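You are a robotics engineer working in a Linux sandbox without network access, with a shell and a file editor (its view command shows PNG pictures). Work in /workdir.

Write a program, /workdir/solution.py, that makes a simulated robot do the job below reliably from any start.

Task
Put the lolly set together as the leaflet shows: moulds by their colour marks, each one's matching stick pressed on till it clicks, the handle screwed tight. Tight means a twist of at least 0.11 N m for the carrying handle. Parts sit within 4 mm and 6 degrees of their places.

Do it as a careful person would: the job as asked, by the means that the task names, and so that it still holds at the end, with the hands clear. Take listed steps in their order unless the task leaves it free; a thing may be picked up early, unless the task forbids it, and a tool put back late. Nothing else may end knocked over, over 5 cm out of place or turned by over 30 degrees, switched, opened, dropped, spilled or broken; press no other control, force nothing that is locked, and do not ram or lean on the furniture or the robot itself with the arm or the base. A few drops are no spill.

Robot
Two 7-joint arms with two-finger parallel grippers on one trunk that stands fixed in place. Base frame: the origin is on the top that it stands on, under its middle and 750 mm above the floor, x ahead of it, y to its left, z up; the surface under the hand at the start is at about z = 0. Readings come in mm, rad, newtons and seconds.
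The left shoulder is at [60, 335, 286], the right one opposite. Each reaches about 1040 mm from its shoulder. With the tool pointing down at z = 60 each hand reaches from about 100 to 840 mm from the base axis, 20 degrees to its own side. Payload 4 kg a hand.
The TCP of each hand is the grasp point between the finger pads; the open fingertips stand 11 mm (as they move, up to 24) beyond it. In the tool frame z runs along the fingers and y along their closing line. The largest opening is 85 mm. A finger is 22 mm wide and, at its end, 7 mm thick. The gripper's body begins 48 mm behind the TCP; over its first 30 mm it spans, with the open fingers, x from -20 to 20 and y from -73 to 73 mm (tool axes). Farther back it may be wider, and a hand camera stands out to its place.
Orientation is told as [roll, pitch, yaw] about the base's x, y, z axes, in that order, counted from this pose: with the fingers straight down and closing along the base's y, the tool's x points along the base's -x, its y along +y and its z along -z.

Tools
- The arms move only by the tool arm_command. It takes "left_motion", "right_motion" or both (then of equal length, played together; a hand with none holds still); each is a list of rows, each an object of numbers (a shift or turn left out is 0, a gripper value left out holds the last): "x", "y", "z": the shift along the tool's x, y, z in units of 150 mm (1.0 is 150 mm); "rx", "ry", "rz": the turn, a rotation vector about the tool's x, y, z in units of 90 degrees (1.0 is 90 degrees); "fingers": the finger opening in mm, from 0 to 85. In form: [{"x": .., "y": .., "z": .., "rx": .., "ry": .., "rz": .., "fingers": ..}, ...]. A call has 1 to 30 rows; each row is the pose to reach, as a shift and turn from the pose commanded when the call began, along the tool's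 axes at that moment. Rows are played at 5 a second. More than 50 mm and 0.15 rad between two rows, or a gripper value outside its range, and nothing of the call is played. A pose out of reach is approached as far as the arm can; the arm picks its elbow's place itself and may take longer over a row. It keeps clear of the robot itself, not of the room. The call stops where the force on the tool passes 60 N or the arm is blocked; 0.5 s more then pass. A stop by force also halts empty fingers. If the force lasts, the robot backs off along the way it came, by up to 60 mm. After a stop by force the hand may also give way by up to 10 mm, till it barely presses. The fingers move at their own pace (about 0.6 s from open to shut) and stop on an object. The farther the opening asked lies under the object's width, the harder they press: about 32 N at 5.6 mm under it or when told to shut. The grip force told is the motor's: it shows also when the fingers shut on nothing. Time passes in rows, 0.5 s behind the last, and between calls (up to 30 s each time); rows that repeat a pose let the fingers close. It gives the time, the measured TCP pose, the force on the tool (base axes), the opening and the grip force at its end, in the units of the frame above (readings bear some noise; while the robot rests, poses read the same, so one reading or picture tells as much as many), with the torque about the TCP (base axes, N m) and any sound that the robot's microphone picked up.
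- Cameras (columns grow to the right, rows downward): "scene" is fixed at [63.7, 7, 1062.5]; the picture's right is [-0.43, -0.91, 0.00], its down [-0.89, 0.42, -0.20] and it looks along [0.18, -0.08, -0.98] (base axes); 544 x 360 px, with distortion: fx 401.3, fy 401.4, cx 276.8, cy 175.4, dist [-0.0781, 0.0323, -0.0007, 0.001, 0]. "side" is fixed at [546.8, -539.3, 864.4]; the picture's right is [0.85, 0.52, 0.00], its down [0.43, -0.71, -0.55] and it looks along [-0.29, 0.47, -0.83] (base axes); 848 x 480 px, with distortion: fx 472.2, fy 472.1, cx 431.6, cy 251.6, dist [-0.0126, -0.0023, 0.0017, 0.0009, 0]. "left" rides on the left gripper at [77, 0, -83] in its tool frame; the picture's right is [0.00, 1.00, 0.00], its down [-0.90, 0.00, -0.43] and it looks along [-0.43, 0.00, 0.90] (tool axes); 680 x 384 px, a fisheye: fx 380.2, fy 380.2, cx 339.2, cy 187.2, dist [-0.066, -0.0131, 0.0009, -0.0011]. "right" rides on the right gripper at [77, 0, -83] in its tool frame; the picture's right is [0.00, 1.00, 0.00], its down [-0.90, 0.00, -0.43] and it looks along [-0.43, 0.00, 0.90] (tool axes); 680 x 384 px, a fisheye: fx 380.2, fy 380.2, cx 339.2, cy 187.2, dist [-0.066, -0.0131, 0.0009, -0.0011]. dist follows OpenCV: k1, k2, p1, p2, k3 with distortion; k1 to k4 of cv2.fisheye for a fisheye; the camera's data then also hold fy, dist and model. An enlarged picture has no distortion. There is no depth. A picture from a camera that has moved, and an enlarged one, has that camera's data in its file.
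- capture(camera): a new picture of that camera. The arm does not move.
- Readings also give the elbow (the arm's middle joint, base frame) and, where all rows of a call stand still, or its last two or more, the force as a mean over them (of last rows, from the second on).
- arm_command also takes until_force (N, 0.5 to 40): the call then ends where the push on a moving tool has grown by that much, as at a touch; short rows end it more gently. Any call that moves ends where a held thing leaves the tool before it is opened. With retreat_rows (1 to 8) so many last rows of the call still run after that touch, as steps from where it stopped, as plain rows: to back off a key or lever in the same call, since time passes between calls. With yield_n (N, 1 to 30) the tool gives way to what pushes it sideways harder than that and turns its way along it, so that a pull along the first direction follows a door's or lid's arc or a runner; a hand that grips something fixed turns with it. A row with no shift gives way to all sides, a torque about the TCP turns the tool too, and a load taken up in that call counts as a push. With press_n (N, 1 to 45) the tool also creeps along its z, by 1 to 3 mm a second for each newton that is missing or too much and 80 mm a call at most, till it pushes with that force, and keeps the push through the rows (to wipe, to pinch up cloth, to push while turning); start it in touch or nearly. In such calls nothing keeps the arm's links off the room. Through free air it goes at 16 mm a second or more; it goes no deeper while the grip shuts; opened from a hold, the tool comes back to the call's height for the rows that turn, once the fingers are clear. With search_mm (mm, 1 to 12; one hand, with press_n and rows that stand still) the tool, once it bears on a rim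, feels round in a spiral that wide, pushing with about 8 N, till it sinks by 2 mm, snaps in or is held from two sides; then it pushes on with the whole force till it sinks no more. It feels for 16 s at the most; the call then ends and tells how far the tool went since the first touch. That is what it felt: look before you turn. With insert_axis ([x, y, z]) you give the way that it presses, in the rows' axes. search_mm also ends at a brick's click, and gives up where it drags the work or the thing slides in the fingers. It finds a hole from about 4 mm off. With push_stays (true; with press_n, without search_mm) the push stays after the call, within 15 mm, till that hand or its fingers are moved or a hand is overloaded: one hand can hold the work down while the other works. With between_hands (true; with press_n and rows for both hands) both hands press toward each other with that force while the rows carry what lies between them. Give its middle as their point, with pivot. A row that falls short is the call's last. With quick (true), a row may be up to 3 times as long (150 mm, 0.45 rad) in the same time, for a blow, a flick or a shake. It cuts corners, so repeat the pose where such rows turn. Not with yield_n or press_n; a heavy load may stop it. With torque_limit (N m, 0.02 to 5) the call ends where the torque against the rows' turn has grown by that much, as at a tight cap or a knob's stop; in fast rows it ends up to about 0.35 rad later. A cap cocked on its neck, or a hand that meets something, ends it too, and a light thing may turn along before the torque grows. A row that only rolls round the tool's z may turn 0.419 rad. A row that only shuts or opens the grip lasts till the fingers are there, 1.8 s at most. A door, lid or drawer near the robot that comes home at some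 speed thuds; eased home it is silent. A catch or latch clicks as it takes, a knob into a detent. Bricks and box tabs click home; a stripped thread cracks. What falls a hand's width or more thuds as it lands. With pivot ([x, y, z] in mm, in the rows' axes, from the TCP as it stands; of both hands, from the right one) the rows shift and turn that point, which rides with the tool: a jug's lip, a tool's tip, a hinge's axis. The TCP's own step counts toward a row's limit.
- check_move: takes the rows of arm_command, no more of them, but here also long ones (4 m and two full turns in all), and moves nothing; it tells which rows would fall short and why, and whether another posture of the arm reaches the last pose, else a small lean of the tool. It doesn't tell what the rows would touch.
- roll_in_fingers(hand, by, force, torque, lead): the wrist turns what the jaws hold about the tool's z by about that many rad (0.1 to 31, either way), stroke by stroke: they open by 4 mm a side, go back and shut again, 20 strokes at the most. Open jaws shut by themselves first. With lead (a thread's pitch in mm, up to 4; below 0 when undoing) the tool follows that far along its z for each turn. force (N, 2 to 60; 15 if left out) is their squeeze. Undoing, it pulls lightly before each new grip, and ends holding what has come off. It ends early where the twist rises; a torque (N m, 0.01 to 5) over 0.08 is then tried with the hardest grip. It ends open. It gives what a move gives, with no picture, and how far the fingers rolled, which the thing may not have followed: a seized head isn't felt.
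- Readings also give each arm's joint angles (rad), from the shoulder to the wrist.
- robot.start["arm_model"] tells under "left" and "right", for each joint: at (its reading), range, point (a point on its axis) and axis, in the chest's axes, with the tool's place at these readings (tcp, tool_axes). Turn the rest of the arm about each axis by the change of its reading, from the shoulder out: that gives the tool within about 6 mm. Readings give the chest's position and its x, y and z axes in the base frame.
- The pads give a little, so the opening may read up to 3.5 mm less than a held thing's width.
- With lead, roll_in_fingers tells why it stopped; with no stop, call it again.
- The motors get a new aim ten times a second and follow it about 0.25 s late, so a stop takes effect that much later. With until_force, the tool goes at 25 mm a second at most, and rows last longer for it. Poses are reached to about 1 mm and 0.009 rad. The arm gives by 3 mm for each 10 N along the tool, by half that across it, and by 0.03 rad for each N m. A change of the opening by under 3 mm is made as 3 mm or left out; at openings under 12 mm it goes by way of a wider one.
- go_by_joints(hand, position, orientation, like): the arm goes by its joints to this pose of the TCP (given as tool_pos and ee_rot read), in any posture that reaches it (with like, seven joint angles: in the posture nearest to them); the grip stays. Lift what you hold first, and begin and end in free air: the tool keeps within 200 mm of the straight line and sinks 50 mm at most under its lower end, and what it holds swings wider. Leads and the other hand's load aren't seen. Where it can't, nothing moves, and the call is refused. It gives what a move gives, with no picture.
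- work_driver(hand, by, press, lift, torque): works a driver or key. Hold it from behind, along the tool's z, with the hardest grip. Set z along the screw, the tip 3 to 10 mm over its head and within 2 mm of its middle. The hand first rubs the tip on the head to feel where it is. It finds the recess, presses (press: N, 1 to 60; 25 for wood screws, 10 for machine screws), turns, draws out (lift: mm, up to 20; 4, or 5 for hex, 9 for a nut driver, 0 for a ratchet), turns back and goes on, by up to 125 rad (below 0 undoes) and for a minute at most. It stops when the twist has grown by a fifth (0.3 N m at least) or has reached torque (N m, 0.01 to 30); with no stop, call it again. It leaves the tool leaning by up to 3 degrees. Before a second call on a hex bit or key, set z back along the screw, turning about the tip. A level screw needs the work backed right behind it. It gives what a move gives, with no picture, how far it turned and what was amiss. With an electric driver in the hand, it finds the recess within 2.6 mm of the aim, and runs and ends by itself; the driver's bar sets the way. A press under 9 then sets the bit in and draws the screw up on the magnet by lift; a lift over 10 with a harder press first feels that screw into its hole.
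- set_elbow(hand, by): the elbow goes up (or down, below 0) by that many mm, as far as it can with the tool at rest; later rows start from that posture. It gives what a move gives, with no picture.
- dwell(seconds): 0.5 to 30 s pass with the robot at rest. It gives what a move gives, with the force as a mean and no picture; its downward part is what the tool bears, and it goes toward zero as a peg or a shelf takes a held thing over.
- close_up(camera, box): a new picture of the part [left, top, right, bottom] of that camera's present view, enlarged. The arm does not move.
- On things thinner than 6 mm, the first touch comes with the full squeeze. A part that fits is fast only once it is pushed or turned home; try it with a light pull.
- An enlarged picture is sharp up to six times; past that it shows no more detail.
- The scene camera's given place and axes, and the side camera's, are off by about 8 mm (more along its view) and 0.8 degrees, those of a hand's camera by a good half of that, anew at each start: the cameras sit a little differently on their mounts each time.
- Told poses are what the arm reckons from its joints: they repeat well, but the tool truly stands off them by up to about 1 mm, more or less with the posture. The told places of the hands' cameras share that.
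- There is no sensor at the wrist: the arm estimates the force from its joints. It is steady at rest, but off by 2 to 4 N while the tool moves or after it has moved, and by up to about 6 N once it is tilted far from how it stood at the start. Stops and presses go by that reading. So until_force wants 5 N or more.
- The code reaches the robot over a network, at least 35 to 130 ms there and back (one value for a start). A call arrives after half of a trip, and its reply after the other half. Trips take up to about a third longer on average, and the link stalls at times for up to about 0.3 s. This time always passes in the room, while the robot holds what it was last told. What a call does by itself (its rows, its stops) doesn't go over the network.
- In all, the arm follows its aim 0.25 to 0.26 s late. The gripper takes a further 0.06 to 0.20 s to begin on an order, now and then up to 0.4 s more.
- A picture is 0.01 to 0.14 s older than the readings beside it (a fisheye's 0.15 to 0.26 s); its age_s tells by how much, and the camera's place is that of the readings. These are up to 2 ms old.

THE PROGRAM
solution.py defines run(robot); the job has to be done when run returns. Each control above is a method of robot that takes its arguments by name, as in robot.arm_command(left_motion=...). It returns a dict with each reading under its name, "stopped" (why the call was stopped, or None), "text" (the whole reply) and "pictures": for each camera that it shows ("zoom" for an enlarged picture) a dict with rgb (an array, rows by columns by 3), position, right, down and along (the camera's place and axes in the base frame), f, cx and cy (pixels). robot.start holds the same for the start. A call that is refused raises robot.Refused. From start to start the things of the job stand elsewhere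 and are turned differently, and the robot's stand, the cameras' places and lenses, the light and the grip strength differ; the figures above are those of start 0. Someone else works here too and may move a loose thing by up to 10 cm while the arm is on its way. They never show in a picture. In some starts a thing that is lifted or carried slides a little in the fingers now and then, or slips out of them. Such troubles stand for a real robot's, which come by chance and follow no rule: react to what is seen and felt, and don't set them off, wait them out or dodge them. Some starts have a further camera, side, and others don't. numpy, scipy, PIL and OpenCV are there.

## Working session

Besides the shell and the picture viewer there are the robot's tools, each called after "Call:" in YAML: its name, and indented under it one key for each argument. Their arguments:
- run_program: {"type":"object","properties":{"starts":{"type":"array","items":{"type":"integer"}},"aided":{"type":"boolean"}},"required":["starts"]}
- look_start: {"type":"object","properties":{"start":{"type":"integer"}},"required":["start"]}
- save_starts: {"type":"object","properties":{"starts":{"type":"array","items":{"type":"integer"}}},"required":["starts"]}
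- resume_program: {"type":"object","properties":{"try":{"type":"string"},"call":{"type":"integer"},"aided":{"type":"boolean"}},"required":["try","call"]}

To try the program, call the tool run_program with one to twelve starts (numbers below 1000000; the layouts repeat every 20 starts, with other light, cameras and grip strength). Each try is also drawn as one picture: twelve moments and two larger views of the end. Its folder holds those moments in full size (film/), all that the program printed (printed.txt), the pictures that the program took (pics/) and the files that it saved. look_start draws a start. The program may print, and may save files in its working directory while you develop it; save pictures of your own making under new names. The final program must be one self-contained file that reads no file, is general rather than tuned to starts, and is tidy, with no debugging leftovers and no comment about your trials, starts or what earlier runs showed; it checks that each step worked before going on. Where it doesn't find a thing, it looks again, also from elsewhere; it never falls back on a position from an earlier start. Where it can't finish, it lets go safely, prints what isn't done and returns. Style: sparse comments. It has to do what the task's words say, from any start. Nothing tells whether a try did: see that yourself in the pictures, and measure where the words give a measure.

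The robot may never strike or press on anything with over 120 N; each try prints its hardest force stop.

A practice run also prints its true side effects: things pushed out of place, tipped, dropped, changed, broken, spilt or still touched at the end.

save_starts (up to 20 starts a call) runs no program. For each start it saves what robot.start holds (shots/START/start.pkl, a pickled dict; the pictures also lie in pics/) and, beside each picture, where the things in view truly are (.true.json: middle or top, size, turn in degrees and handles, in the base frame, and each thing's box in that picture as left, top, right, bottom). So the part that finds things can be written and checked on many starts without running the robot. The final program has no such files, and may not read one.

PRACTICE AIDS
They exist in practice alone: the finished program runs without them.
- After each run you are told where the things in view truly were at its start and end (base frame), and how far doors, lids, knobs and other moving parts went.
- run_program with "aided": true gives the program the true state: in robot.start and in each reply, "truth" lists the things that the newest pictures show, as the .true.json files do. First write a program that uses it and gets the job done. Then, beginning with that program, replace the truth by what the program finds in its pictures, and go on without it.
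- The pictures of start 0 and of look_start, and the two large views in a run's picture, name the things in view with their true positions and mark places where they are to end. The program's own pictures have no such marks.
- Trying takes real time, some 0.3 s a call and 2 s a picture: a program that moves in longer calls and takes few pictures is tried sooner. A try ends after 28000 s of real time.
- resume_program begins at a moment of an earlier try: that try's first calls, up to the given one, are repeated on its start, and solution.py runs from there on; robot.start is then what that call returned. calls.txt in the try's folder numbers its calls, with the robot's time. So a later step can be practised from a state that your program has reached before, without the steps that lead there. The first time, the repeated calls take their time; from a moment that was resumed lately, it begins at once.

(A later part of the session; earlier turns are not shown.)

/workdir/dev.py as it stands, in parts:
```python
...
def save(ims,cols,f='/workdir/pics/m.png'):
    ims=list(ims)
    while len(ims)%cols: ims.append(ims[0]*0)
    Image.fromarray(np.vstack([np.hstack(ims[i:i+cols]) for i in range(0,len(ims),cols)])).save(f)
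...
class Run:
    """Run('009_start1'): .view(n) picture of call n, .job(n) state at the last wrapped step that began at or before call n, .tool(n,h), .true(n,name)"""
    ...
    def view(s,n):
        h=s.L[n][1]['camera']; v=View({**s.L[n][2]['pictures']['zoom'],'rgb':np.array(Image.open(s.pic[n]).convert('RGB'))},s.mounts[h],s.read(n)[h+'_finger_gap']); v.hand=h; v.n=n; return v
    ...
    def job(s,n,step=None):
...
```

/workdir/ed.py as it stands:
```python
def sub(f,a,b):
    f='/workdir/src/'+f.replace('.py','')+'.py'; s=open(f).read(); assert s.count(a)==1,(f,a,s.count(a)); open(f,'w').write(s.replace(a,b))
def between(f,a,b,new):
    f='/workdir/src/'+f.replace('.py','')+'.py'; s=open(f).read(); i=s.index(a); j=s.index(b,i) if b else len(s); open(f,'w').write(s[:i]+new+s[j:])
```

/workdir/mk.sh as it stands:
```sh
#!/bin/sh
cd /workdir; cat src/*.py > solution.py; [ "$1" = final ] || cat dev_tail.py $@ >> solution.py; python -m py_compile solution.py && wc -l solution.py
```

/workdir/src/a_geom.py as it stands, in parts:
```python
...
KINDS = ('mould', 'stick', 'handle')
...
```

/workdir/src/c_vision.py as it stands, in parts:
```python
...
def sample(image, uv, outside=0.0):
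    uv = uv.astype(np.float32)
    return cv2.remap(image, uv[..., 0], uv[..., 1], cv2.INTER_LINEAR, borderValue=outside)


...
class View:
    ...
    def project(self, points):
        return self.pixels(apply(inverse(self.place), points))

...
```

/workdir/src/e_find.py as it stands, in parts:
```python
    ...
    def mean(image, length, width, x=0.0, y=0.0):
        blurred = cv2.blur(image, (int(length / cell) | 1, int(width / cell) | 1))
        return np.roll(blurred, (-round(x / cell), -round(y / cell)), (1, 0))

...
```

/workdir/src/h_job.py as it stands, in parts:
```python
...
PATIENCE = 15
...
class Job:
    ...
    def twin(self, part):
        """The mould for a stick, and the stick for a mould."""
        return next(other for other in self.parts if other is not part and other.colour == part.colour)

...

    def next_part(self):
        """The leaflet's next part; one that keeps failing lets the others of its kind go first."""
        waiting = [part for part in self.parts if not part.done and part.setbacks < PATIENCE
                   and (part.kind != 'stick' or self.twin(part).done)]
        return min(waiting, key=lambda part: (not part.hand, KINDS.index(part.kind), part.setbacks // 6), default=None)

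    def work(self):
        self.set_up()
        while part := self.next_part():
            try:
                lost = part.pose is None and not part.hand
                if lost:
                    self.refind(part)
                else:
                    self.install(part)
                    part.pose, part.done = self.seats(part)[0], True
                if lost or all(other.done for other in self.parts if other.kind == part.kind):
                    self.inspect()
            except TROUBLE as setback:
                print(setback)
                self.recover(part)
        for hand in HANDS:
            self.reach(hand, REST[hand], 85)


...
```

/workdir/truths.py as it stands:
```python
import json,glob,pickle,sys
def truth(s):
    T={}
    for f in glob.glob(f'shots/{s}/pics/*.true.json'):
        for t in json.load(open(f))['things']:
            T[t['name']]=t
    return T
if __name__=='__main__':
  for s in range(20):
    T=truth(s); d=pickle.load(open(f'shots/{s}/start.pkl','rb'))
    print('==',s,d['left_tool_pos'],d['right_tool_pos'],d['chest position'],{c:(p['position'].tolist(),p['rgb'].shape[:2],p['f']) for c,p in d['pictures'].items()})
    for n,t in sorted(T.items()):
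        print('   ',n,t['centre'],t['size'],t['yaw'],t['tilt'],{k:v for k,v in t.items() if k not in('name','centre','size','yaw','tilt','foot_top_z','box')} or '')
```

View /workdir/runs/024_start119/film.png

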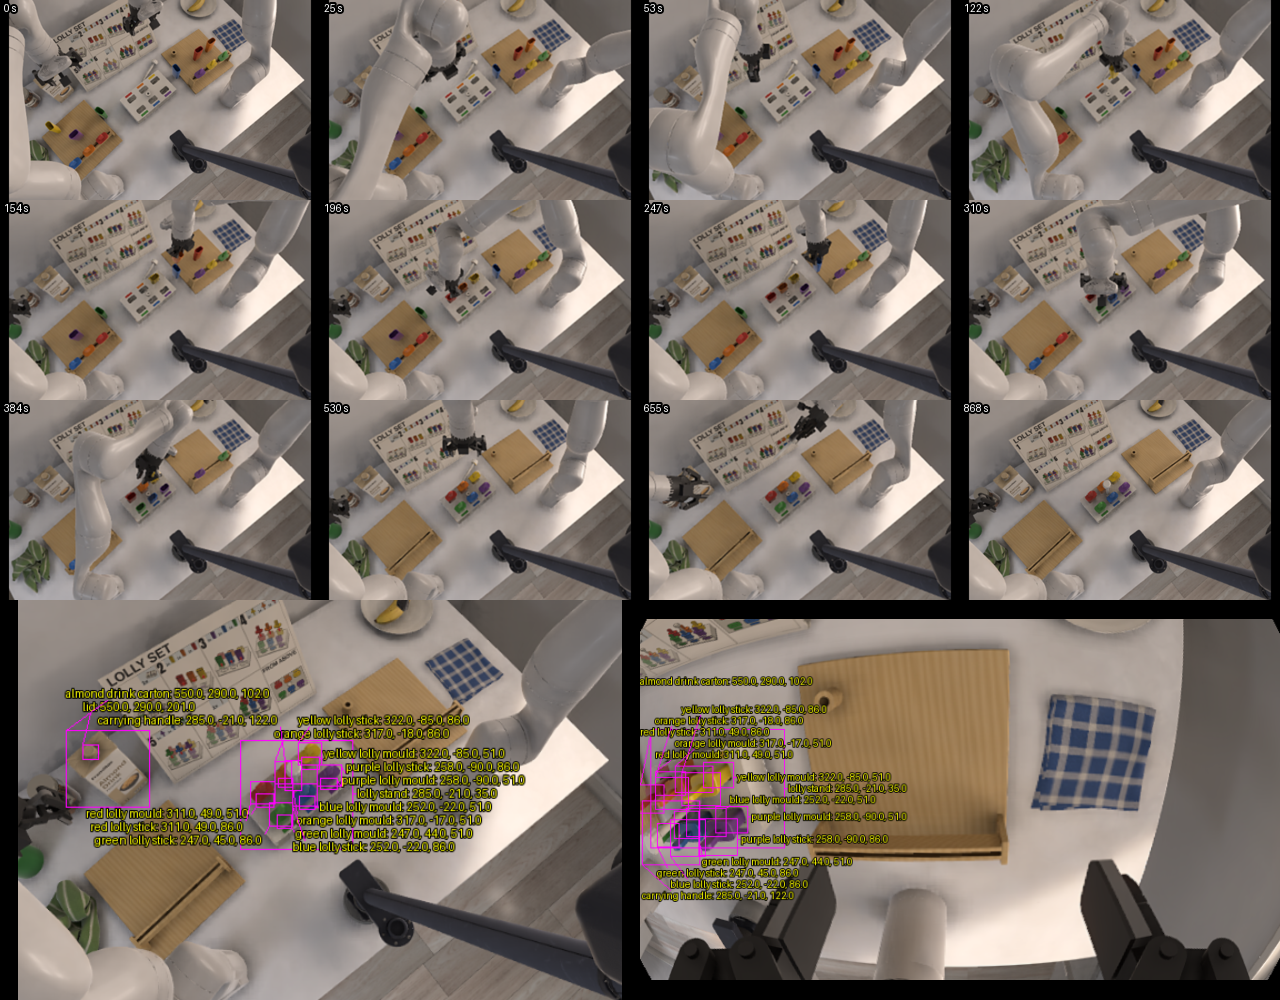

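```bash
cd /workdir; cat > t24.py <<'E'
from dev import *
ims=[]
for name in sys.argv[1:]:
    R=Run(name); j=R.job(80); y=j.stand[1,3]
    best=None
    for n in list(R.pic)[:18]:
        v=R.view(n); ys=np.arange(330,-330,-0.9); zs=np.arange(270,0,-0.9)
        P=np.stack([565+0*ys[None]+zs[:,None]*0.12,y+ys[None]+0*zs[:,None],zs[:,None]+0*ys[None]],-1)
        s=sample(v.clear,v.project(P))[:,120:-120].mean()
        if best is None or s>best[0]: best=s,sample(v.rgb,v.project(P))
    ims.append(np.clip(best[1]*200/np.percentile(best[1],85),0,255).astype('u1'))
save(ims,2)
E
python t24.py 024_start110 024_start112 024_start115 024_start117 020_start21 020_start24 020_start26 020_start28
```

```text
(no output)
```

View /workdir/pics/m.png

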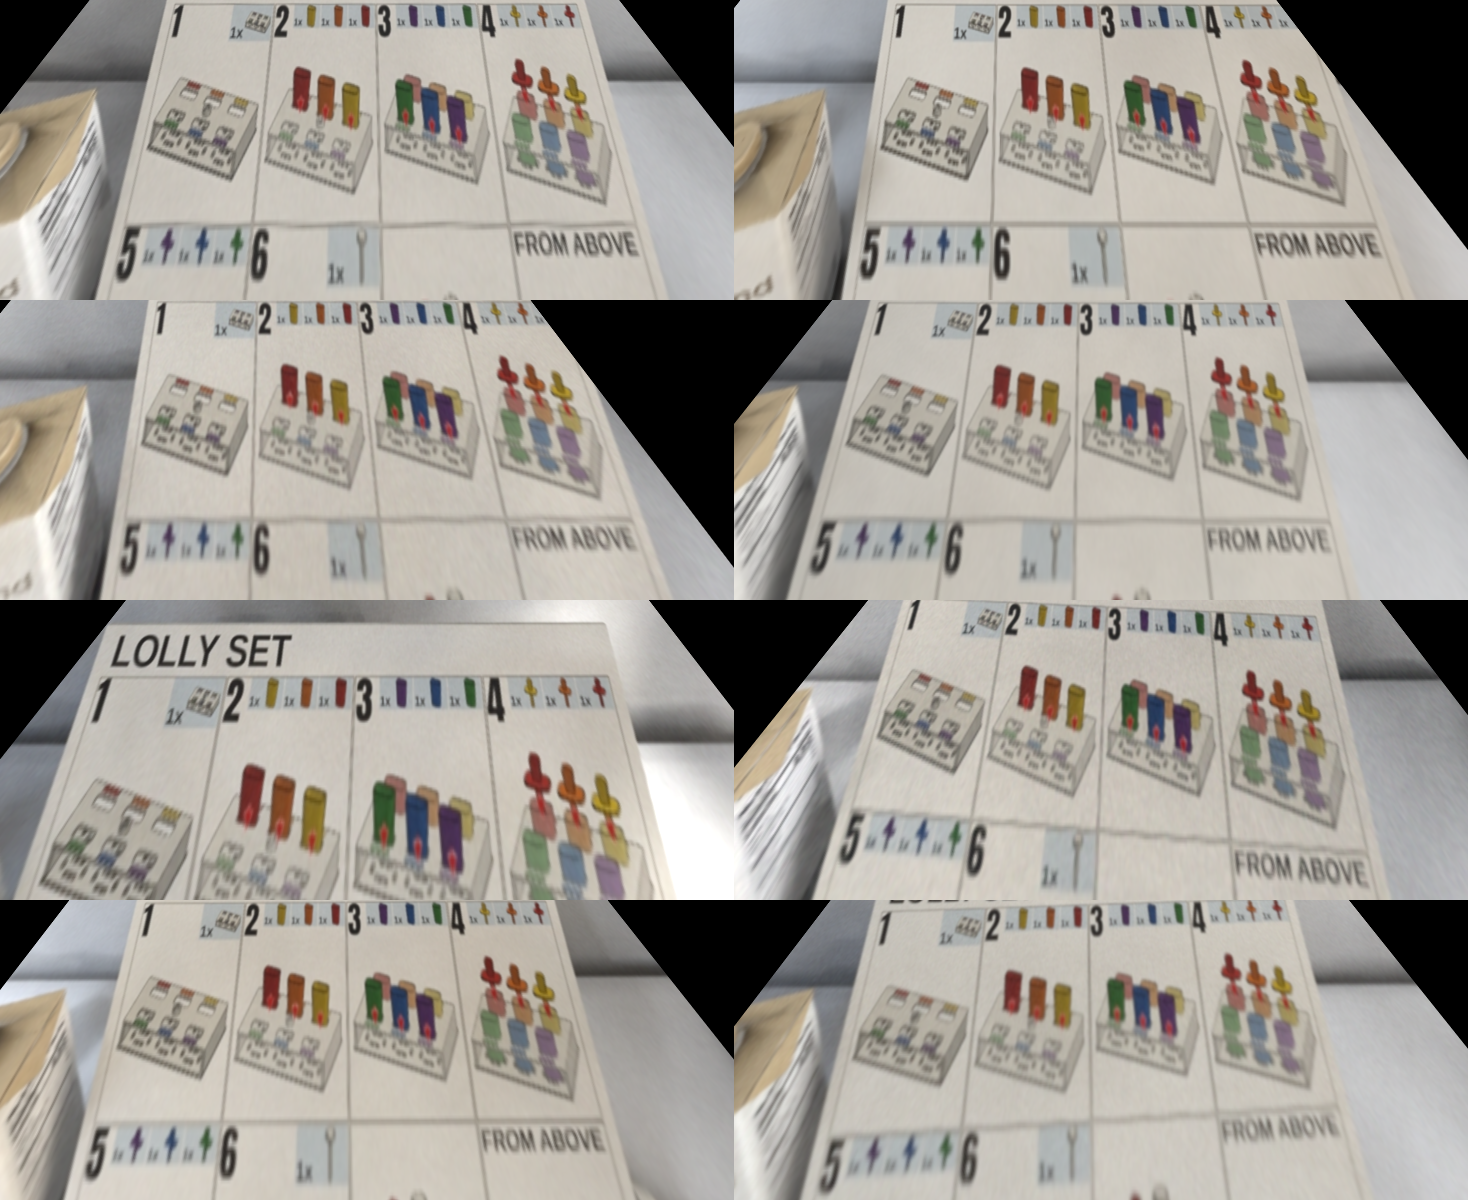

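```bash
cd /workdir; python - <<'E'
from ed import *
between('h_job','    def next_part(self):','    def work(self):','''    def next_part(self):
        """The leaflet's next part; one that keeps failing lets the others of its step, at last of its kind, go first."""
        def rank(part):
            step = self.parts.index(part) // 3
            return not part.hand, KINDS.index(part.kind), part.setbacks // 9, step, part.setbacks // 3

        waiting = [part for part in self.parts if not part.done and part.setbacks < PATIENCE
                   and (part.kind != 'stick' or self.twin(part).done)]
        return min(waiting, key=rank, default=None)

''')
E
./mk.sh
```

```text
1840 solution.py
```

Call:
run_program:
  starts: [100,101,102,103,104,105,106,107,108,109]
  aided: false

```text
start 100: the program ran to its end; ended at 763 s after 391 calls; force stops 0; side effects: none; picture: runs/025_start100/film.png
truly, at the start (base frame, mm): lolly stand middle [295.0, -62.0, 35.0], turned -90.0 degrees; red lolly mould middle [316.0, -368.0, 53.0], turned -89.0 degrees; orange lolly mould middle [394.0, -423.0, 53.0], turned -33.0 degrees; yellow lolly mould middle [385.0, 278.0, 53.0], turned -163.0 degrees; green lolly mould middle [374.0, 150.0, 53.0], turned 96.0 degrees; blue lolly mould middle [299.0, -210.0, 37.0], turned 1.0 degrees; purple lolly mould middle [321.0, 255.0, 53.0], turned -89.0 degrees; red lolly stick middle [229.0, 181.0, 75.0], turned -89.0 degrees; orange lolly stick middle [228.0, 253.0, 75.0], turned -89.0 degrees; yellow lolly stick middle [223.0, -369.0, 75.0], turned -89.0 degrees; green lolly stick middle [224.0, -441.0, 75.0], turned -89.0 degrees; blue lolly stick middle [227.0, 325.0, 75.0], turned -89.0 degrees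; purple lolly stick middle [222.0, -297.0, 75.0], turned -89.0 degrees; carrying handle middle [428.0, -192.0, 15.0], turned 91.0 degrees; lid middle [550.0, 240.0, 201.0], turned -78.0 degrees; lolly leaflet middle [580.0, -50.0, 133.0], turned -90.0 degrees
truly, at the end (base frame, mm): lolly stand middle [296.0, -61.0, 35.0], turned -94.0 degrees; red lolly mould middle [332.0, 4.0, 51.0], turned 86.0 degrees; orange lolly mould middle [327.0, -63.0, 51.0], turned 86.0 degrees; yellow lolly mould middle [323.0, -131.0, 51.0], turned 87.0 degrees; green lolly mould middle [268.0, 8.0, 51.0], turned 87.0 degrees; blue lolly mould middle [264.0, -59.0, 51.0], turned 86.0 degrees; purple lolly mould middle [259.0, -128.0, 51.0], turned 86.0 degrees; red lolly stick middle [332.0, 4.0, 86.0], turned -93.0 degrees; orange lolly stick middle [327.0, -64.0, 86.0], turned -94.0 degrees; yellow lolly stick middle [323.0, -131.0, 86.0], turned 86.0 degrees; green lolly stick middle [268.0, 9.0, 86.0], turned 87.0 degrees; blue lolly stick middle [264.0, -59.0, 86.0], turned 86.0 degrees; purple lolly stick middle [259.0, -128.0, 86.0], turned -93.0 degrees; carrying handle middle [296.0, -61.0, 122.0], turned 64.0 degrees; lid middle [550.0, 240.0, 201.0], turned -78.0 degrees; lid middle [600.0, 380.0, 109.0], turned -82.0 degrees
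The lolly set is put together.

start 101: the program ran to its end; ended at 988 s after 509 calls; force stops 0; side effects: none; picture: runs/025_start101/film.png
truly, at the start (base frame, mm): lolly stand middle [243.0, -57.0, 35.0], turned -96.0 degrees; red lolly mould middle [263.0, -365.0, 53.0], turned -90.0 degrees; orange lolly mould middle [345.0, -561.0, 12.0], turned 172.0 degrees; yellow lolly mould middle [292.0, 391.0, 53.0], turned -132.0 degrees; green lolly mould middle [309.0, 111.0, 43.0], turned -104.0 degrees; blue lolly mould middle [293.0, -208.0, 38.0], turned 177.0 degrees; purple lolly mould middle [275.0, 279.0, 53.0], turned -87.0 degrees; red lolly stick middle [186.0, 202.0, 75.0], turned -87.0 degrees; orange lolly stick middle [182.0, 274.0, 75.0], turned -87.0 degrees; yellow lolly stick middle [170.0, -365.0, 75.0], turned -90.0 degrees; green lolly stick middle [170.0, -437.0, 75.0], turned -90.0 degrees; blue lolly stick middle [178.0, 346.0, 75.0], turned -87.0 degrees; purple lolly stick middle [170.0, -293.0, 75.0], turned -90.0 degrees; carrying handle middle [411.0, -292.0, 16.0], turned -60.0 degrees; lid middle [500.0, 240.0, 201.0], turned -78.0 degrees; lolly leaflet middle [530.0, -50.0, 133.0], turned -90.0 degrees
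truly, at the end (base frame, mm): lolly stand middle [243.0, -56.0, 35.0], turned -95.0 degrees; red lolly mould middle [282.0, 7.0, 51.0], turned 85.0 degrees; orange lolly mould middle [275.0, -59.0, 51.0], turned 84.0 degrees; yellow lolly mould middle [268.0, -128.0, 51.0], turned 85.0 degrees; green lolly mould middle [218.0, 14.0, 51.0], turned -96.0 degrees; blue lolly mould middle [211.0, -53.0, 51.0], turned -95.0 degrees; purple lolly mould middle [204.0, -121.0, 51.0], turned -96.0 degrees; red lolly stick middle [282.0, 7.0, 86.0], turned -96.0 degrees; orange lolly stick middle [275.0, -60.0, 86.0], turned -96.0 degrees; yellow lolly stick middle [268.0, -127.0, 86.0], turned 85.0 degrees; green lolly stick middle [218.0, 15.0, 86.0], turned 85.0 degrees; blue lolly stick middle [211.0, -54.0, 86.0], turned -96.0 degrees; purple lolly stick middle [204.0, -122.0, 86.0], turned -95.0 degrees; carrying handle middle [243.0, -56.0, 122.0], turned -154.0 degrees; lid middle [500.0, 240.0, 201.0], turned -78.0 degrees; lid middle [550.0, 380.0, 109.0], turned -82.0 degrees
The lolly set is put together.

start 102: the program ran to its end; ended at 739 s after 386 calls; force stops 0; side effects: none; picture: runs/025_start102/film.png
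truly, at the start (base frame, mm): lolly stand middle [298.0, 107.0, 35.0], turned -91.0 degrees; red lolly mould middle [305.0, -223.0, 53.0], turned -90.0 degrees; orange lolly mould middle [365.0, -282.0, 53.0], turned 146.0 degrees; yellow lolly mould middle [399.0, 416.0, 53.0], turned -115.0 degrees; green lolly mould middle [283.0, 312.0, 53.0], turned -136.0 degrees; blue lolly mould middle [283.0, -57.0, 43.0], turned -53.0 degrees; purple lolly mould middle [314.0, 397.0, 53.0], turned -95.0 degrees; red lolly stick middle [215.0, 334.0, 75.0], turned -95.0 degrees; orange lolly stick middle [222.0, 406.0, 75.0], turned -95.0 degrees; yellow lolly stick middle [212.0, -223.0, 75.0], turned -90.0 degrees; green lolly stick middle [212.0, -295.0, 75.0], turned -90.0 degrees; blue lolly stick middle [228.0, 477.0, 75.0], turned -95.0 degrees; purple lolly stick middle [212.0, -151.0, 75.0], turned -90.0 degrees; carrying handle middle [418.0, -190.0, 16.0], turned 3.0 degrees; lid middle [550.0, 390.0, 201.0], turned -78.0 degrees; almond drink carton middle [550.0, 390.0, 102.0], turned -78.0 degrees
truly, at the end (base frame, mm): lolly stand middle [298.0, 107.0, 35.0], turned -91.0 degrees; red lolly mould middle [331.0, 174.0, 51.0], turned -91.0 degrees; orange lolly mould middle [329.0, 105.0, 51.0], turned -91.0 degrees; yellow lolly mould middle [329.0, 39.0, 51.0], turned 89.0 degrees; green lolly mould middle [267.0, 175.0, 51.0], turned 89.0 degrees; blue lolly mould middle [266.0, 106.0, 51.0], turned -91.0 degrees; purple lolly mould middle [264.0, 39.0, 51.0], turned 89.0 degrees; red lolly stick middle [331.0, 175.0, 86.0], turned 90.0 degrees; orange lolly stick middle [329.0, 106.0, 86.0], turned 90.0 degrees; yellow lolly stick middle [329.0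, 39.0, 86.0], turned -91.0 degrees; green lolly stick middle [267.0, 175.0, 86.0], turned -90.0 degrees; blue lolly stick middle [266.0, 107.0, 86.0], turned 90.0 degrees; purple lolly stick middle [264.0, 39.0, 86.0], turned -91.0 degrees; carrying handle middle [298.0, 107.0, 122.0], turned -150.0 degrees; lid middle [550.0, 390.0, 201.0], turned -78.0 degrees; almond drink carton middle [550.0, 390.0, 102.0], turned -78.0 degrees
The lolly set is put together.

start 103: the program ran to its end; ended at 776 s after 391 calls; force stops 0; side effects: none; picture: runs/025_start103/film.png
truly, at the start (base frame, mm): lolly stand middle [288.0, 19.0, 35.0], turned -90.0 degrees; red lolly mould middle [313.0, -319.0, 53.0], turned -89.0 degrees; orange lolly mould middle [383.0, -358.0, 53.0], turned -46.0 degrees; yellow lolly mould middle [368.0, 410.0, 53.0], turned 21.0 degrees; green lolly mould middle [337.0, 210.0, 53.0], turned 75.0 degrees; blue lolly mould middle [400.0, -203.0, 53.0], turned -78.0 degrees; purple lolly mould middle [323.0, 333.0, 53.0], turned -81.0 degrees; red lolly stick middle [241.0, 248.0, 75.0], turned -81.0 degrees; orange lolly stick middle [231.0, 319.0, 75.0], turned -81.0 degrees; yellow lolly stick middle [220.0, -320.0, 75.0], turned -89.0 degrees; green lolly stick middle [221.0, -392.0, 75.0], turned -89.0 degrees; blue lolly stick middle [220.0, 390.0, 75.0], turned -81.0 degrees; purple lolly stick middle [219.0, -248.0, 75.0], turned -89.0 degrees; carrying handle middle [459.0, -253.0, 16.0], turned 32.0 degrees; lid middle [550.0, 290.0, 201.0], turned -78.0 degrees; almond drink carton middle [550.0, 290.0, 102.0], turned -78.0 degrees
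truly, at the end (base frame, mm): lolly stand middle [288.0, 19.0, 35.0], turned -90.0 degrees; red lolly mould middle [320.0, 87.0, 51.0], turned 90.0 degrees; orange lolly mould middle [320.0, 18.0, 51.0], turned 89.0 degrees; yellow lolly mould middle [320.0, -49.0, 51.0], turned -90.0 degrees; green lolly mould middle [256.0, 88.0, 51.0], turned -90.0 degrees; blue lolly mould middle [255.0, 19.0, 51.0], turned 90.0 degrees; purple lolly mould middle [255.0, -48.0, 51.0], turned -90.0 degrees; red lolly stick middle [320.0, 86.0, 86.0], turned 90.0 degrees; orange lolly stick middle [320.0, 17.0, 86.0], turned -90.0 degrees; yellow lolly stick middle [320.0, -50.0, 86.0], turned 91.0 degrees; green lolly stick middle [256.0, 88.0, 86.0], turned 90.0 degrees; blue lolly stick middle [255.0, 18.0, 86.0], turned 90.0 degrees; purple lolly stick middle [255.0, -48.0, 86.0], turned -90.0 degrees; carrying handle middle [288.0, 19.0, 122.0], turned 1.0 degrees; lid middle [550.0, 290.0, 201.0], turned -78.0 degrees; almond drink carton middle [550.0, 290.0, 102.0], turned -78.0 degrees
The lolly set is put together.

start 104: the program ran to its end; ended at 845 s after 453 calls; force stops 0; side effects: none; picture: runs/025_start104/film.png
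truly, at the start (base frame, mm): lolly stand middle [287.0, -58.0, 35.0], turned -89.0 degrees; red lolly mould middle [307.0, -376.0, 53.0], turned -87.0 degrees; orange lolly mould middle [331.0, -443.0, 53.0], turned -96.0 degrees; yellow lolly mould middle [380.0, 410.0, 43.0], turned -11.0 degrees; green lolly mould middle [332.0, 151.0, 53.0], turned 45.0 degrees; blue lolly mould middle [343.0, -314.0, 53.0], turned 122.0 degrees; purple lolly mould middle [322.0, 250.0, 53.0], turned -92.0 degrees; red lolly stick middle [226.0, 182.0, 75.0], turned -92.0 degrees; orange lolly stick middle [229.0, 254.0, 75.0], turned -92.0 degrees; yellow lolly stick middle [214.0, -381.0, 75.0], turned -87.0 degrees; green lolly stick middle [218.0, -453.0, 75.0], turned -87.0 degrees; blue lolly stick middle [231.0, 326.0, 75.0], turned -92.0 degrees; purple lolly stick middle [210.0, -309.0, 75.0], turned -87.0 degrees; carrying handle middle [415.0, -157.0, 11.0], turned 61.0 degrees; lid middle [550.0, 240.0, 201.0], turned -78.0 degrees; almond drink carton middle [550.0, 240.0, 102.0], turned -78.0 degrees
truly, at the end (base frame, mm): lolly stand middle [287.0, -58.0, 35.0], turned -89.0 degrees; red lolly mould middle [318.0, 11.0, 51.0], turned 93.0 degrees; orange lolly mould middle [319.0, -57.0, 51.0], turned 91.0 degrees; yellow lolly mould middle [321.0, -124.0, 51.0], turned -89.0 degrees; green lolly mould middle [253.0, 9.0, 51.0], turned 92.0 degrees; blue lolly mould middle [255.0, -58.0, 51.0], turned -88.0 degrees; purple lolly mould middle [257.0, -126.0, 51.0], turned 92.0 degrees; red lolly stick middle [318.0, 12.0, 86.0], turned -88.0 degrees; orange lolly stick middle [319.0, -57.0, 86.0], turned -89.0 degrees; yellow lolly stick middle [321.0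, -125.0, 86.0], turned 91.0 degrees; green lolly stick middle [253.0, 9.0, 86.0], turned 92.0 degrees; blue lolly stick middle [255.0, -58.0, 86.0], turned -89.0 degrees; purple lolly stick middle [257.0, -126.0, 86.0], turned -88.0 degrees; carrying handle middle [287.0, -58.0, 122.0], turned 32.0 degrees; lid middle [550.0, 240.0, 201.0], turned -78.0 degrees; lid middle [600.0, 380.0, 109.0], turned -82.0 degrees
a part slipped out of the fingers
The lolly set is put together.

start 105: the program ran to its end; ended at 784 s after 393 calls; force stops 0; side effects: none; picture: runs/025_start105/film.png
truly, at the start (base frame, mm): lolly stand middle [299.0, -9.0, 35.0], turned -97.0 degrees; red lolly mould middle [315.0, -324.0, 53.0], turned -87.0 degrees; orange lolly mould middle [345.0, -427.0, 53.0], turned 74.0 degrees; yellow lolly mould middle [294.0, 425.0, 53.0], turned -94.0 degrees; green lolly mould middle [335.0, 160.0, 43.0], turned -36.0 degrees; blue lolly mould middle [392.0, -299.0, 53.0], turned 41.0 degrees; purple lolly mould middle [313.0, 315.0, 53.0], turned -90.0 degrees; red lolly stick middle [220.0, 243.0, 75.0], turned -90.0 degrees; orange lolly stick middle [220.0, 315.0, 75.0], turned -90.0 degrees; yellow lolly stick middle [222.0, -329.0, 75.0], turned -87.0 degrees; green lolly stick middle [225.0, -401.0, 75.0], turned -87.0 degrees; blue lolly stick middle [220.0, 387.0, 75.0], turned -90.0 degrees; purple lolly stick middle [218.0, -257.0, 75.0], turned -87.0 degrees; carrying handle middle [425.0, -141.0, 15.0], turned 93.0 degrees; lid middle [550.0, 290.0, 201.0], turned -78.0 degrees; almond drink carton middle [550.0, 290.0, 102.0], turned -78.0 degrees
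truly, at the end (base frame, mm): lolly stand middle [299.0, -9.0, 35.0], turned -97.0 degrees; red lolly mould middle [339.0, 54.0, 51.0], turned -97.0 degrees; orange lolly mould middle [330.0, -12.0, 51.0], turned 83.0 degrees; yellow lolly mould middle [322.0, -80.0, 51.0], turned 83.0 degrees; green lolly mould middle [275.0, 62.0, 51.0], turned -97.0 degrees; blue lolly mould middle [267.0, -5.0, 51.0], turned 83.0 degrees; purple lolly mould middle [259.0, -72.0, 51.0], turned 83.0 degrees; red lolly stick middle [339.0, 54.0, 86.0], turned 83.0 degrees; orange lolly stick middle [330.0, -13.0, 86.0], turned 83.0 degrees; yellow lolly stick middle [322.0, -80.0, 86.0], turned 83.0 degrees; green lolly stick middle [275.0, 63.0, 86.0], turned 83.0 degrees; blue lolly stick middle [267.0, -5.0, 86.0], turned 84.0 degrees; purple lolly stick middle [259.0, -71.0, 86.0], turned -96.0 degrees; carrying handle middle [299.0, -9.0, 122.0], turned -32.0 degrees; lid middle [550.0, 290.0, 201.0], turned -78.0 degrees; almond drink carton middle [550.0, 290.0, 102.0], turned -78.0 degrees
The lolly set is put together.

start 106: the program ran to its end; ended at 860 s after 432 calls; force stops 0; side effects: none; picture: runs/025_start106/film.png
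truly, at the start (base frame, mm): lolly stand middle [286.0, -116.0, 35.0], turned -76.0 degrees; red lolly mould middle [316.0, -428.0, 53.0], turned -90.0 degrees; orange lolly mould middle [284.0, -613.0, 14.0], turned 173.0 degrees; yellow lolly mould middle [319.0, 340.0, 53.0], turned -136.0 degrees; green lolly mould middle [273.0, 72.0, 43.0], turned -62.0 degrees; blue lolly mould middle [340.0, -364.0, 53.0], turned 102.0 degrees; purple lolly mould middle [325.0, 223.0, 53.0], turned -91.0 degrees; red lolly stick middle [230.0, 153.0, 75.0], turned -91.0 degrees; orange lolly stick middle [232.0, 225.0, 75.0], turned -91.0 degrees; yellow lolly stick middle [223.0, -427.0, 75.0], turned -90.0 degrees; green lolly stick middle [222.0, -499.0, 75.0], turned -90.0 degrees; blue lolly stick middle [233.0, 297.0, 75.0], turned -91.0 degrees; purple lolly stick middle [223.0, -355.0, 75.0], turned -90.0 degrees; carrying handle middle [538.0, -402.0, 11.0], turned -65.0 degrees; lid middle [550.0, 190.0, 201.0], turned -78.0 degrees; lolly leaflet middle [580.0, -100.0, 133.0], turned -90.0 degrees
truly, at the end (base frame, mm): lolly stand middle [286.0, -116.0, 35.0], turned -76.0 degrees; red lolly mould middle [301.0, -42.0, 51.0], turned 103.0 degrees; orange lolly mould middle [318.0, -108.0, 51.0], turned 104.0 degrees; yellow lolly mould middle [333.0, -174.0, 51.0], turned 104.0 degrees; green lolly mould middle [240.0, -58.0, 51.0], turned -77.0 degrees; blue lolly mould middle [255.0, -123.0, 51.0], turned -76.0 degrees; purple lolly mould middle [272.0, -190.0, 51.0], turned -77.0 degrees; red lolly stick middle [301.0, -43.0, 86.0], turned -76.0 degrees; orange lolly stick middle [318.0, -109.0, 86.0], turned -77.0 degrees; yellow lolly stick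 middle [333.0, -174.0, 86.0], turned 104.0 degrees; green lolly stick middle [240.0, -57.0, 86.0], turned 104.0 degrees; blue lolly stick middle [255.0, -123.0, 86.0], turned -77.0 degrees; purple lolly stick middle [272.0, -190.0, 86.0], turned 104.0 degrees; carrying handle middle [286.0, -116.0, 122.0], turned -164.0 degrees; lid middle [550.0, 190.0, 201.0], turned -78.0 degrees; lid middle [600.0, 330.0, 109.0], turned -82.0 degrees
The lolly set is put together.

start 107: the program ran to its end; ended at 757 s after 387 calls; force stops 0; side effects: none; picture: runs/025_start107/film.png
truly, at the start (base frame, mm): lolly stand middle [295.0, 0.0, 35.0], turned -90.0 degrees; red lolly mould middle [316.0, -327.0, 53.0], turned -91.0 degrees; orange lolly mould middle [377.0, -347.0, 53.0], turned 75.0 degrees; yellow lolly mould middle [340.0, 400.0, 53.0], turned -128.0 degrees; green lolly mould middle [282.0, 144.0, 43.0], turned -3.0 degrees; blue lolly mould middle [287.0, -154.0, 43.0], turned 90.0 degrees; purple lolly mould middle [306.0, 314.0, 53.0], turned -84.0 degrees; red lolly stick middle [221.0, 232.0, 75.0], turned -84.0 degrees; orange lolly stick middle [214.0, 304.0, 75.0], turned -84.0 degrees; yellow lolly stick middle [223.0, -326.0, 75.0], turned -91.0 degrees; green lolly stick middle [222.0, -398.0, 75.0], turned -91.0 degrees; blue lolly stick middle [206.0, 376.0, 75.0], turned -84.0 degrees; purple lolly stick middle [224.0, -254.0, 75.0], turned -91.0 degrees; carrying handle middle [400.0, -199.0, 16.0], turned 144.0 degrees; lid middle [550.0, 290.0, 201.0], turned -78.0 degrees; almond drink carton middle [550.0, 290.0, 102.0], turned -78.0 degrees
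truly, at the end (base frame, mm): lolly stand middle [295.0, 0.0, 35.0], turned -90.0 degrees; red lolly mould middle [327.0, 67.0, 51.0], turned 90.0 degrees; orange lolly mould middle [327.0, 0.0, 51.0], turned -90.0 degrees; yellow lolly mould middle [327.0, -68.0, 51.0], turned 90.0 degrees; green lolly mould middle [263.0, 68.0, 51.0], turned -90.0 degrees; blue lolly mould middle [262.0, 0.0, 51.0], turned 90.0 degrees; purple lolly mould middle [263.0, -68.0, 51.0], turned -90.0 degrees; red lolly stick middle [327.0, 67.0, 86.0], turned -90.0 degrees; orange lolly stick middle [327.0, 0.0, 86.0], turned -89.0 degrees; yellow lolly stick middle [327.0, -67.0, 86.0], turned 89.0 degrees; green lolly stick middle [263.0, 69.0, 86.0], turned 90.0 degrees; blue lolly stick middle [262.0, 0.0, 86.0], turned 91.0 degrees; purple lolly stick middle [263.0, -68.0, 86.0], turned -90.0 degrees; carrying handle middle [295.0, 0.0, 122.0], turned -27.0 degrees; lid middle [550.0, 290.0, 201.0], turned -78.0 degrees; almond drink carton middle [550.0, 290.0, 102.0], turned -78.0 degrees
The lolly set is put together.

start 108: the program ran to its end; ended at 1065 s after 540 calls; force stops 0; side effects: none; picture: runs/025_start108/film.png
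truly, at the start (base frame, mm): lolly stand middle [297.0, -105.0, 35.0], turned -62.0 degrees; red lolly mould middle [309.0, -415.0, 53.0], turned -93.0 degrees; orange lolly mould middle [392.0, -618.0, 13.0], turned -175.0 degrees; yellow lolly mould middle [242.0, 389.0, 11.0], turned 0.0 degrees; green lolly mould middle [363.0, 174.0, 53.0], turned 57.0 degrees; blue lolly mould middle [332.0, -270.0, 43.0], turned 142.0 degrees; purple lolly mould middle [308.0, 211.0, 53.0], turned -90.0 degrees; red lolly stick middle [215.0, 139.0, 75.0], turned -90.0 degrees; orange lolly stick middle [215.0, 211.0, 75.0], turned -90.0 degrees; yellow lolly stick middle [216.0, -411.0, 75.0], turned -93.0 degrees; green lolly stick middle [213.0, -483.0, 75.0], turned -93.0 degrees; blue lolly stick middle [215.0, 283.0, 75.0], turned -90.0 degrees; purple lolly stick middle [220.0, -339.0, 75.0], turned -93.0 degrees; carrying handle middle [431.0, -361.0, 21.0], turned -92.0 degrees; lid middle [550.0, 190.0, 201.0], turned -78.0 degrees; drying board middle [301.0, -415.0, 38.0], turned -93.0 degrees
truly, at the end (base frame, mm): lolly stand middle [297.0, -105.0, 35.0], turned -62.0 degrees; red lolly mould middle [293.0, -30.0, 51.0], turned -62.0 degrees; orange lolly mould middle [325.0, -91.0, 51.0], turned 117.0 degrees; yellow lolly mould middle [357.0, -151.0, 51.0], turned -63.0 degrees; green lolly mould middle [237.0, -60.0, 51.0], turned -63.0 degrees; blue lolly mould middle [268.0, -120.0, 51.0], turned -62.0 degrees; purple lolly mould middle [300.0, -180.0, 51.0], turned -62.0 degrees; red lolly stick middle [294.0, -31.0, 86.0], turned -62.0 degrees; orange lolly stick middle [325.0, -92.0, 86.0], turned -62.0 degrees; yellow lolly stick middle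 [357.0, -151.0, 86.0], turned -62.0 degrees; green lolly stick middle [237.0, -60.0, 86.0], turned -62.0 degrees; blue lolly stick middle [269.0, -121.0, 86.0], turned 118.0 degrees; purple lolly stick middle [300.0, -180.0, 86.0], turned 118.0 degrees; carrying handle middle [297.0, -105.0, 122.0], turned -31.0 degrees; lid middle [550.0, 190.0, 201.0], turned -78.0 degrees; lid middle [600.0, 330.0, 109.0], turned -82.0 degrees
arm_command was refused: row 1 steps farther than a row can; nothing moved
a part slipped out of the fingers
The lolly set is put together.

start 109: the program ran to its end; ended at 846 s after 447 calls; force stops 0; side effects: none; picture: runs/025_start109/film.png
truly, at the start (base frame, mm): lolly stand middle [280.0, -12.0, 35.0], turned -76.0 degrees; red lolly mould middle [308.0, -333.0, 53.0], turned -93.0 degrees; orange lolly mould middle [357.0, -425.0, 53.0], turned -104.0 degrees; yellow lolly mould middle [276.0, 427.0, 53.0], turned -44.0 degrees; green lolly mould middle [369.0, 168.0, 43.0], turned -80.0 degrees; blue lolly mould middle [282.0, -228.0, 53.0], turned 97.0 degrees; purple lolly mould middle [308.0, 314.0, 53.0], turned -87.0 degrees; red lolly stick middle [218.0, 237.0, 75.0], turned -87.0 degrees; orange lolly stick middle [215.0, 309.0, 75.0], turned -87.0 degrees; yellow lolly stick middle [215.0, -329.0, 75.0], turned -93.0 degrees; green lolly stick middle [211.0, -401.0, 75.0], turned -93.0 degrees; blue lolly stick middle [211.0, 381.0, 75.0], turned -87.0 degrees; purple lolly stick middle [218.0, -257.0, 75.0], turned -93.0 degrees; carrying handle middle [415.0, -262.0, 21.0], turned 108.0 degrees; lid middle [550.0, 290.0, 201.0], turned -78.0 degrees; almond drink carton middle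 [550.0, 290.0, 102.0], turned -78.0 degrees
truly, at the end (base frame, mm): lolly stand middle [280.0, -12.0, 35.0], turned -77.0 degrees; red lolly mould middle [296.0, 61.0, 51.0], turned 103.0 degrees; orange lolly mould middle [311.0, -5.0, 51.0], turned -77.0 degrees; yellow lolly mould middle [327.0, -72.0, 51.0], turned -77.0 degrees; green lolly mould middle [234.0, 48.0, 51.0], turned -77.0 degrees; blue lolly mould middle [249.0, -19.0, 51.0], turned 103.0 degrees; purple lolly mould middle [265.0, -85.0, 51.0], turned -77.0 degrees; red lolly stick middle [296.0, 61.0, 86.0], turned -77.0 degrees; orange lolly stick middle [312.0, -5.0, 86.0], turned -76.0 degrees; yellow lolly stick middle [327.0, -71.0, 86.0], turned 104.0 degrees; green lolly stick middle [234.0, 48.0, 86.0], turned 104.0 degrees; blue lolly stick middle [249.0, -19.0, 86.0], turned 103.0 degrees; purple lolly stick middle [264.0, -85.0, 86.0], turned -77.0 degrees; carrying handle middle [280.0, -12.0, 122.0], turned 20.0 degrees; lid middle [550.0, 290.0, 201.0], turned -78.0 degrees; almond drink carton middle [550.0, 290.0, 102.0], turned -78.0 degrees
a part slipped out of the fingers
a part slipped out of the fingers
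The lolly set is put together.
```

```bash
cd /workdir; for d in runs/025_* runs/024_* runs/020_*; do echo $d snaps $(grep -c 'snap' $d/log.txt) tq $(grep -c 'torque asked' $d/log.txt) $(grep -o 'rolled: .*' $d/log.txt | sed 's/rolled: //; s/|strokes: /\//' | tr '\n' ' ' | cut -c1-100) yaw $(grep -B400 -m1 'lead=' $d/log.txt | grep track_stand | tail -1 | grep -o 'yaw [-0-9.]*' | head -1) $(grep track_stand $d/log.txt | tail -1 | grep -o 'yaw [-0-9.]*' | head -1); done; grep -B8 -A3 REFUSED runs/025_start108/log.txt | grep -v ' pic ' | cut -c1-200
```

```text
runs/025_start100 snaps 6 tq 2 17.977/6 0.541/2 0.017/2 yaw yaw -0.6 yaw -3.9
runs/025_start101 snaps 6 tq 2 17.977/6 0.541/2 0.035/2 yaw yaw -6.0 yaw -5.5
runs/025_start102 snaps 6 tq 2 14.835/6 3.822/4 0.035/2 yaw yaw -0.8 yaw -0.9
runs/025_start103 snaps 6 tq 2 17.453/6 1.239/3 0.035/2 yaw yaw -0.4 yaw -0.4
runs/025_start104 snaps 6 tq 2 17.802/6 0.716/2 0.017/2 yaw yaw 1.1 yaw 1.6
runs/025_start105 snaps 6 tq 2 16.755/6 1.658/3 0.035/2 yaw yaw -6.8 yaw -6.9
runs/025_start106 snaps 6 tq 2 14.312/6 4.276/4 0.035/2 yaw yaw 13.5 yaw 13.7
runs/025_start107 snaps 6 tq 2 17.977/6 0.75/3 0.035/2 yaw yaw -0.1 yaw -0.1
runs/025_start108 snaps 6 tq 2 16.581/6 2.077/3 0.017/2 yaw yaw 27.7 yaw 27.7
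runs/025_start109 snaps 6 tq 2 17.977/6 0.559/2 0.035/2 yaw yaw 14.0 yaw 12.8
runs/024_start110 snaps 6 tq 2 17.977/6 0.559/2 0.035/2 yaw yaw -9.4 yaw -9.4
runs/024_start111 snaps 6 tq 2 17.977/6 0.541/2 0.017/2 yaw yaw -10.5 yaw -10.4
runs/024_start112 snaps 6 tq 2 17.977/6 0.559/2 0.035/2 yaw yaw 15.9 yaw 15.9
runs/024_start113 snaps 6 tq 2 17.453/6 1.239/3 0.035/2 yaw yaw 0.5 yaw 0.0
runs/024_start114 snaps 6 tq 2 17.977/6 0.559/2 0.035/2 yaw yaw -1.8 yaw -1.8
runs/024_start115 snaps 6 tq 2 14.486/6 3.822/4 0.035/2 yaw yaw -12.6 yaw -14.3
runs/024_start116 snaps 6 tq 2 16.406/6 2.077/3 0.035/2 yaw yaw 8.5 yaw 8.9
runs/024_start117 snaps 6 tq 2 14.312/6 4.363/4 0.035/2 yaw yaw 6.4 yaw 6.4
runs/024_start118 snaps 6 tq 2 17.977/6 0.559/2 0.035/2 yaw yaw -5.7 yaw -5.8
runs/024_start119 snaps 6 tq 2 14.661/6 3.822/4 0.035/2 yaw yaw 4.7 yaw 4.7
runs/020_start20 snaps 6 tq 1 14.137/6 4.259/4 yaw yaw -0.3 yaw -0.3
runs/020_start21 snaps 6 tq 1 17.977/6 0.75/3 yaw yaw -6.1 yaw -6.0
runs/020_start22 snaps 6 tq 1 17.977/6 0.559/2 yaw yaw -0.8 yaw -0.9
runs/020_start23 snaps 6 tq 1 17.977/6 0.559/2 yaw yaw -0.4 yaw -0.3
runs/020_start24 snaps 6 tq 1 16.406/6 1.99/3 yaw yaw 1.0 yaw 1.4
runs/020_start25 snaps 6 tq 1 17.279/6 1.239/3 yaw yaw -7.2 yaw -6.5
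runs/020_start26 snaps 6 tq 1 17.453/6 1.257/3 yaw yaw 13.5 yaw 13.8
runs/020_start27 snaps 6 tq 1 17.977/6 0.75/3 yaw yaw 0.0 yaw -0.2
runs/020_start28 snaps 6 tq 1 16.406/6 2.077/3 yaw yaw 28.1 yaw 28.0
runs/020_start29 snaps 6 tq 1 17.977/6 0.541/2 yaw yaw 14.0 yaw 13.9
   grip 16.2 right w41+26 lean26 z61 final0
   dragplan 14.0 left [-32.4 120.7   0. ] [242.8 388.1  55.5] yaw 149.1 tilt 160.0 cpu9
#59 t113 right=22 [379.1, -400.6, 331.3] F[0, 1, 0] g85.1/0  
#61 t118 left_=12 [316.6, 402.5, 254.0] F[-1, -1, 0] g8.8/0  
#62 t121 left_=12 [252.5, 405.6, 177.3] F[0, -2, -1] g8.8/0  
#63 t124 left_=7 until=10 [252.6, 405.0, 112.1] F[-1, -1, -2] g8.8/0  
   look_at  8.9 q0.89 [243.6 390.   14.8] yaw 179.9 tilt 90.2   
#65 arm_command REFUSED row 1 steps farther than a row can; nothing moved
   drag  EXC q0.89 [243.6 390.   14.8] yaw 179.9 tilt 90.2   
PRINT arm_command was refused: row 1 steps farther than a row can; nothing moved
#66 t126 left_=8 [252.9, 405.2, 210.4] F[-2, -1, -2] g8.8/0  
```

```bash
cd /workdir; cat x_tq.py; grep -h 'lead=\|TQ\|truth' runs/021_start20/log.txt runs/022_start20/log.txt | cut -c1-220 | head -30; cat runs/021_start20/printed.txt runs/022_start20/printed.txt | cut -c1-200 | head -50
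```

```text
def _run(robot):
    h=min(HANDS,key=lambda h:robot.start[h+'_tool_pos'][2]); a=Arms(robot)
    def yaw(r): return [t['yaw'] for t in r.get('truth') or [] if 'handle' in t['name'] or 'stand' in t['name']]
    def tq(): return a.readings[h+'_ft_torque'][2]
    a.call('roll_in_fingers',hand=h,by=3.7,lead=2,torque=0.085); print(yaw(a.readings),a.joints(h)[6])
    a.move(h,a.tool(h)@turn('z',-40))
    for k in range(16):
        a.grip(h,0); T=a.tool(h); a.play({h:[T@turn('z',d) for d in (1,2,3,4,4)]}); t1=tq(); y=yaw(a.readings); f=a.readings[h+'_contact_force'][2]
        a.grip(h,46); print(y,'held %.2f open %.2f twist %.2f fz %.1f'%(t1,tq(),t1-tq(),f-a.readings[h+'_contact_force'][2]),a.sounds())
#1 t766 hand=left by=31 lead=2 torqu=0.04 [294.4, -62.6, 190.0] F[-1, 0, -1] g46.8/0 STOP the twist at the wrist rose to the torque asked for fingers rolled: 0.035|strokes: 2
#2 t788 hand=left by=3 lead=2 torqu=0.085 [295.3, -61.1, 189.2] F[-1, 0, -1] g45.9/0  fingers rolled: 3.002|strokes: 3
#3 t802 hand=left by=3 lead=2 torqu=0.11 [294.7, -61.6, 188.9] F[-1, 0, -2] g46.8/0 STOP the twist at the wrist rose to the torque asked for fingers rolled: 1.169|strokes: 3
#4 t814 hand=left by=3 lead=2 torqu=0.14 [294.7, -61.6, 188.7] F[0, 0, -1] g45.6/0 STOP the twist at the wrist rose to the torque asked for fingers rolled: 0.035|strokes: 2
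#5 t826 hand=left by=3 lead=2 torqu=0.17 [294.7, -61.6, 188.6] F[-2, -2, -2] g45.9/0 STOP the twist at the wrist rose to the torque asked for fingers rolled: 0.035|strokes: 2
#6 t838 hand=left by=3 lead=2 torqu=0.2 [294.6, -61.6, 188.6] F[0, 0, -1] g46.8/0 STOP the twist at the wrist rose to the torque asked for fingers rolled: 0.035|strokes: 2
#7 t850 hand=left by=3 lead=2 torqu=0.24 [295.1, -61.4, 188.5] F[-2, 0, -1] g45.6/0 STOP the twist at the wrist rose to the torque asked for fingers rolled: 0.035|strokes: 2
#8 t862 hand=left by=3 lead=2 torqu=0.28 [295.0, -61.1, 188.7] F[-1, 0, -1] g45.6/0 STOP the twist at the wrist rose to the torque asked for fingers rolled: 0.017|strokes: 2
#9 t874 hand=left by=3 lead=2 torqu=0.33 [295.0, -61.8, 188.8] F[-1, 1, 0] g45.6/0 STOP the twist at the wrist rose to the torque asked for fingers rolled: 0.0|strokes: 2
#10 t894 hand=left by=3 lead=2 torqu=0.4 [295.8, -61.8, 188.8] F[-2, 2, 0] g45.9/0 STOP the twist at the wrist rose to the torque asked for fingers rolled: 0.035|strokes: 2
#11 t906 hand=left by=3 lead=2 torqu=0.5 [295.2, -61.0, 188.6] F[0, 0, -1] g46.8/0 STOP the twist at the wrist rose to the torque asked for fingers rolled: 0.14|strokes: 2
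#1 t780 hand=left by=3.7 lead=2 torqu=0.085 [294.2, -60.5, 189.1] F[-1, -1, 0] g46.8/0  fingers rolled: 3.7|strokes: 4
0.04 [(35.0, -90.0), (123.0, 77.0)] the twist at the wrist rose to the torque asked for ['fingers rolled: 0.035']
0.085 [(35.0, -90.0), (122.0, -94.0)] None ['fingers rolled: 3.002']
0.11 [(35.0, -90.0), (122.0, -165.0)] the twist at the wrist rose to the torque asked for ['fingers rolled: 1.169']
0.14 [(35.0, -90.0), (122.0, -168.0)] the twist at the wrist rose to the torque asked for ['fingers rolled: 0.035']
0.17 [(35.0, -90.0), (122.0, -171.0)] the twist at the wrist rose to the torque asked for ['fingers rolled: 0.035']
0.2 [(35.0, -90.0), (122.0, -172.0)] the twist at the wrist rose to the torque asked for ['fingers rolled: 0.035']
0.24 [(35.0, -96.0), (122.0, -178.0)] the twist at the wrist rose to the torque asked for ['fingers rolled: 0.035']
0.28 [(35.0, -101.0), (122.0, 177.0)] the twist at the wrist rose to the torque asked for ['fingers rolled: 0.017']
0.33 [(35.0, -106.0), (122.0, 171.0)] the twist at the wrist rose to the torque asked for ['fingers rolled: 0.0']
0.4 [(35.0, -114.0), (122.0, 165.0)] the twist at the wrist rose to the torque asked for ['fingers rolled: 0.035']
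0.5 [(35.0, -126.0), (122.0, 155.0)] the twist at the wrist rose to the torque asked for ['fingers rolled: 0.14']
[-90.0, -123.0] 2.55
[-90.0, -127.0] held -0.24 open -0.29 twist 0.05 fz -0.7 
[-90.0, -131.0] held -0.19 open -0.16 twist -0.03 fz -0.5 
[-90.0, -135.0] held -0.17 open -0.10 twist -0.07 fz 0.2 
[-90.0, -139.0] held 0.01 open 0.09 twist -0.08 fz -1.2 
[-90.0, -143.0] held -0.03 open -0.07 twist 0.04 fz 0.0 
[-90.0, -147.0] held -0.24 open -0.11 twist -0.13 fz 0.6 
[-90.0, -151.0] held -0.01 open -0.08 twist 0.07 fz -1.8 
[-90.0, -155.0] held -0.05 open -0.20 twist 0.15 fz 3.1 
[-90.0, -158.0] held -0.05 open -0.16 twist 0.11 fz 2.8 
[-90.0, -162.0] held 0.25 open 0.01 twist 0.24 fz 0.0 
[-90.0, -165.0] held 0.20 open -0.09 twist 0.29 fz 0.2 
[-90.0, -168.0] held 0.06 open -0.09 twist 0.15 fz 0.9 
[-90.0, -172.0] held 0.11 open -0.05 twist 0.16 fz 0.1 
[-90.0, -174.0] held 0.23 open -0.17 twist 0.40 fz -0.2 
[-90.0, -174.0] held 0.41 open -0.13 twist 0.54 fz 0.0 
[-90.0, -174.0] held 0.78 open -0.03 twist 0.81 fz -0.3 
```

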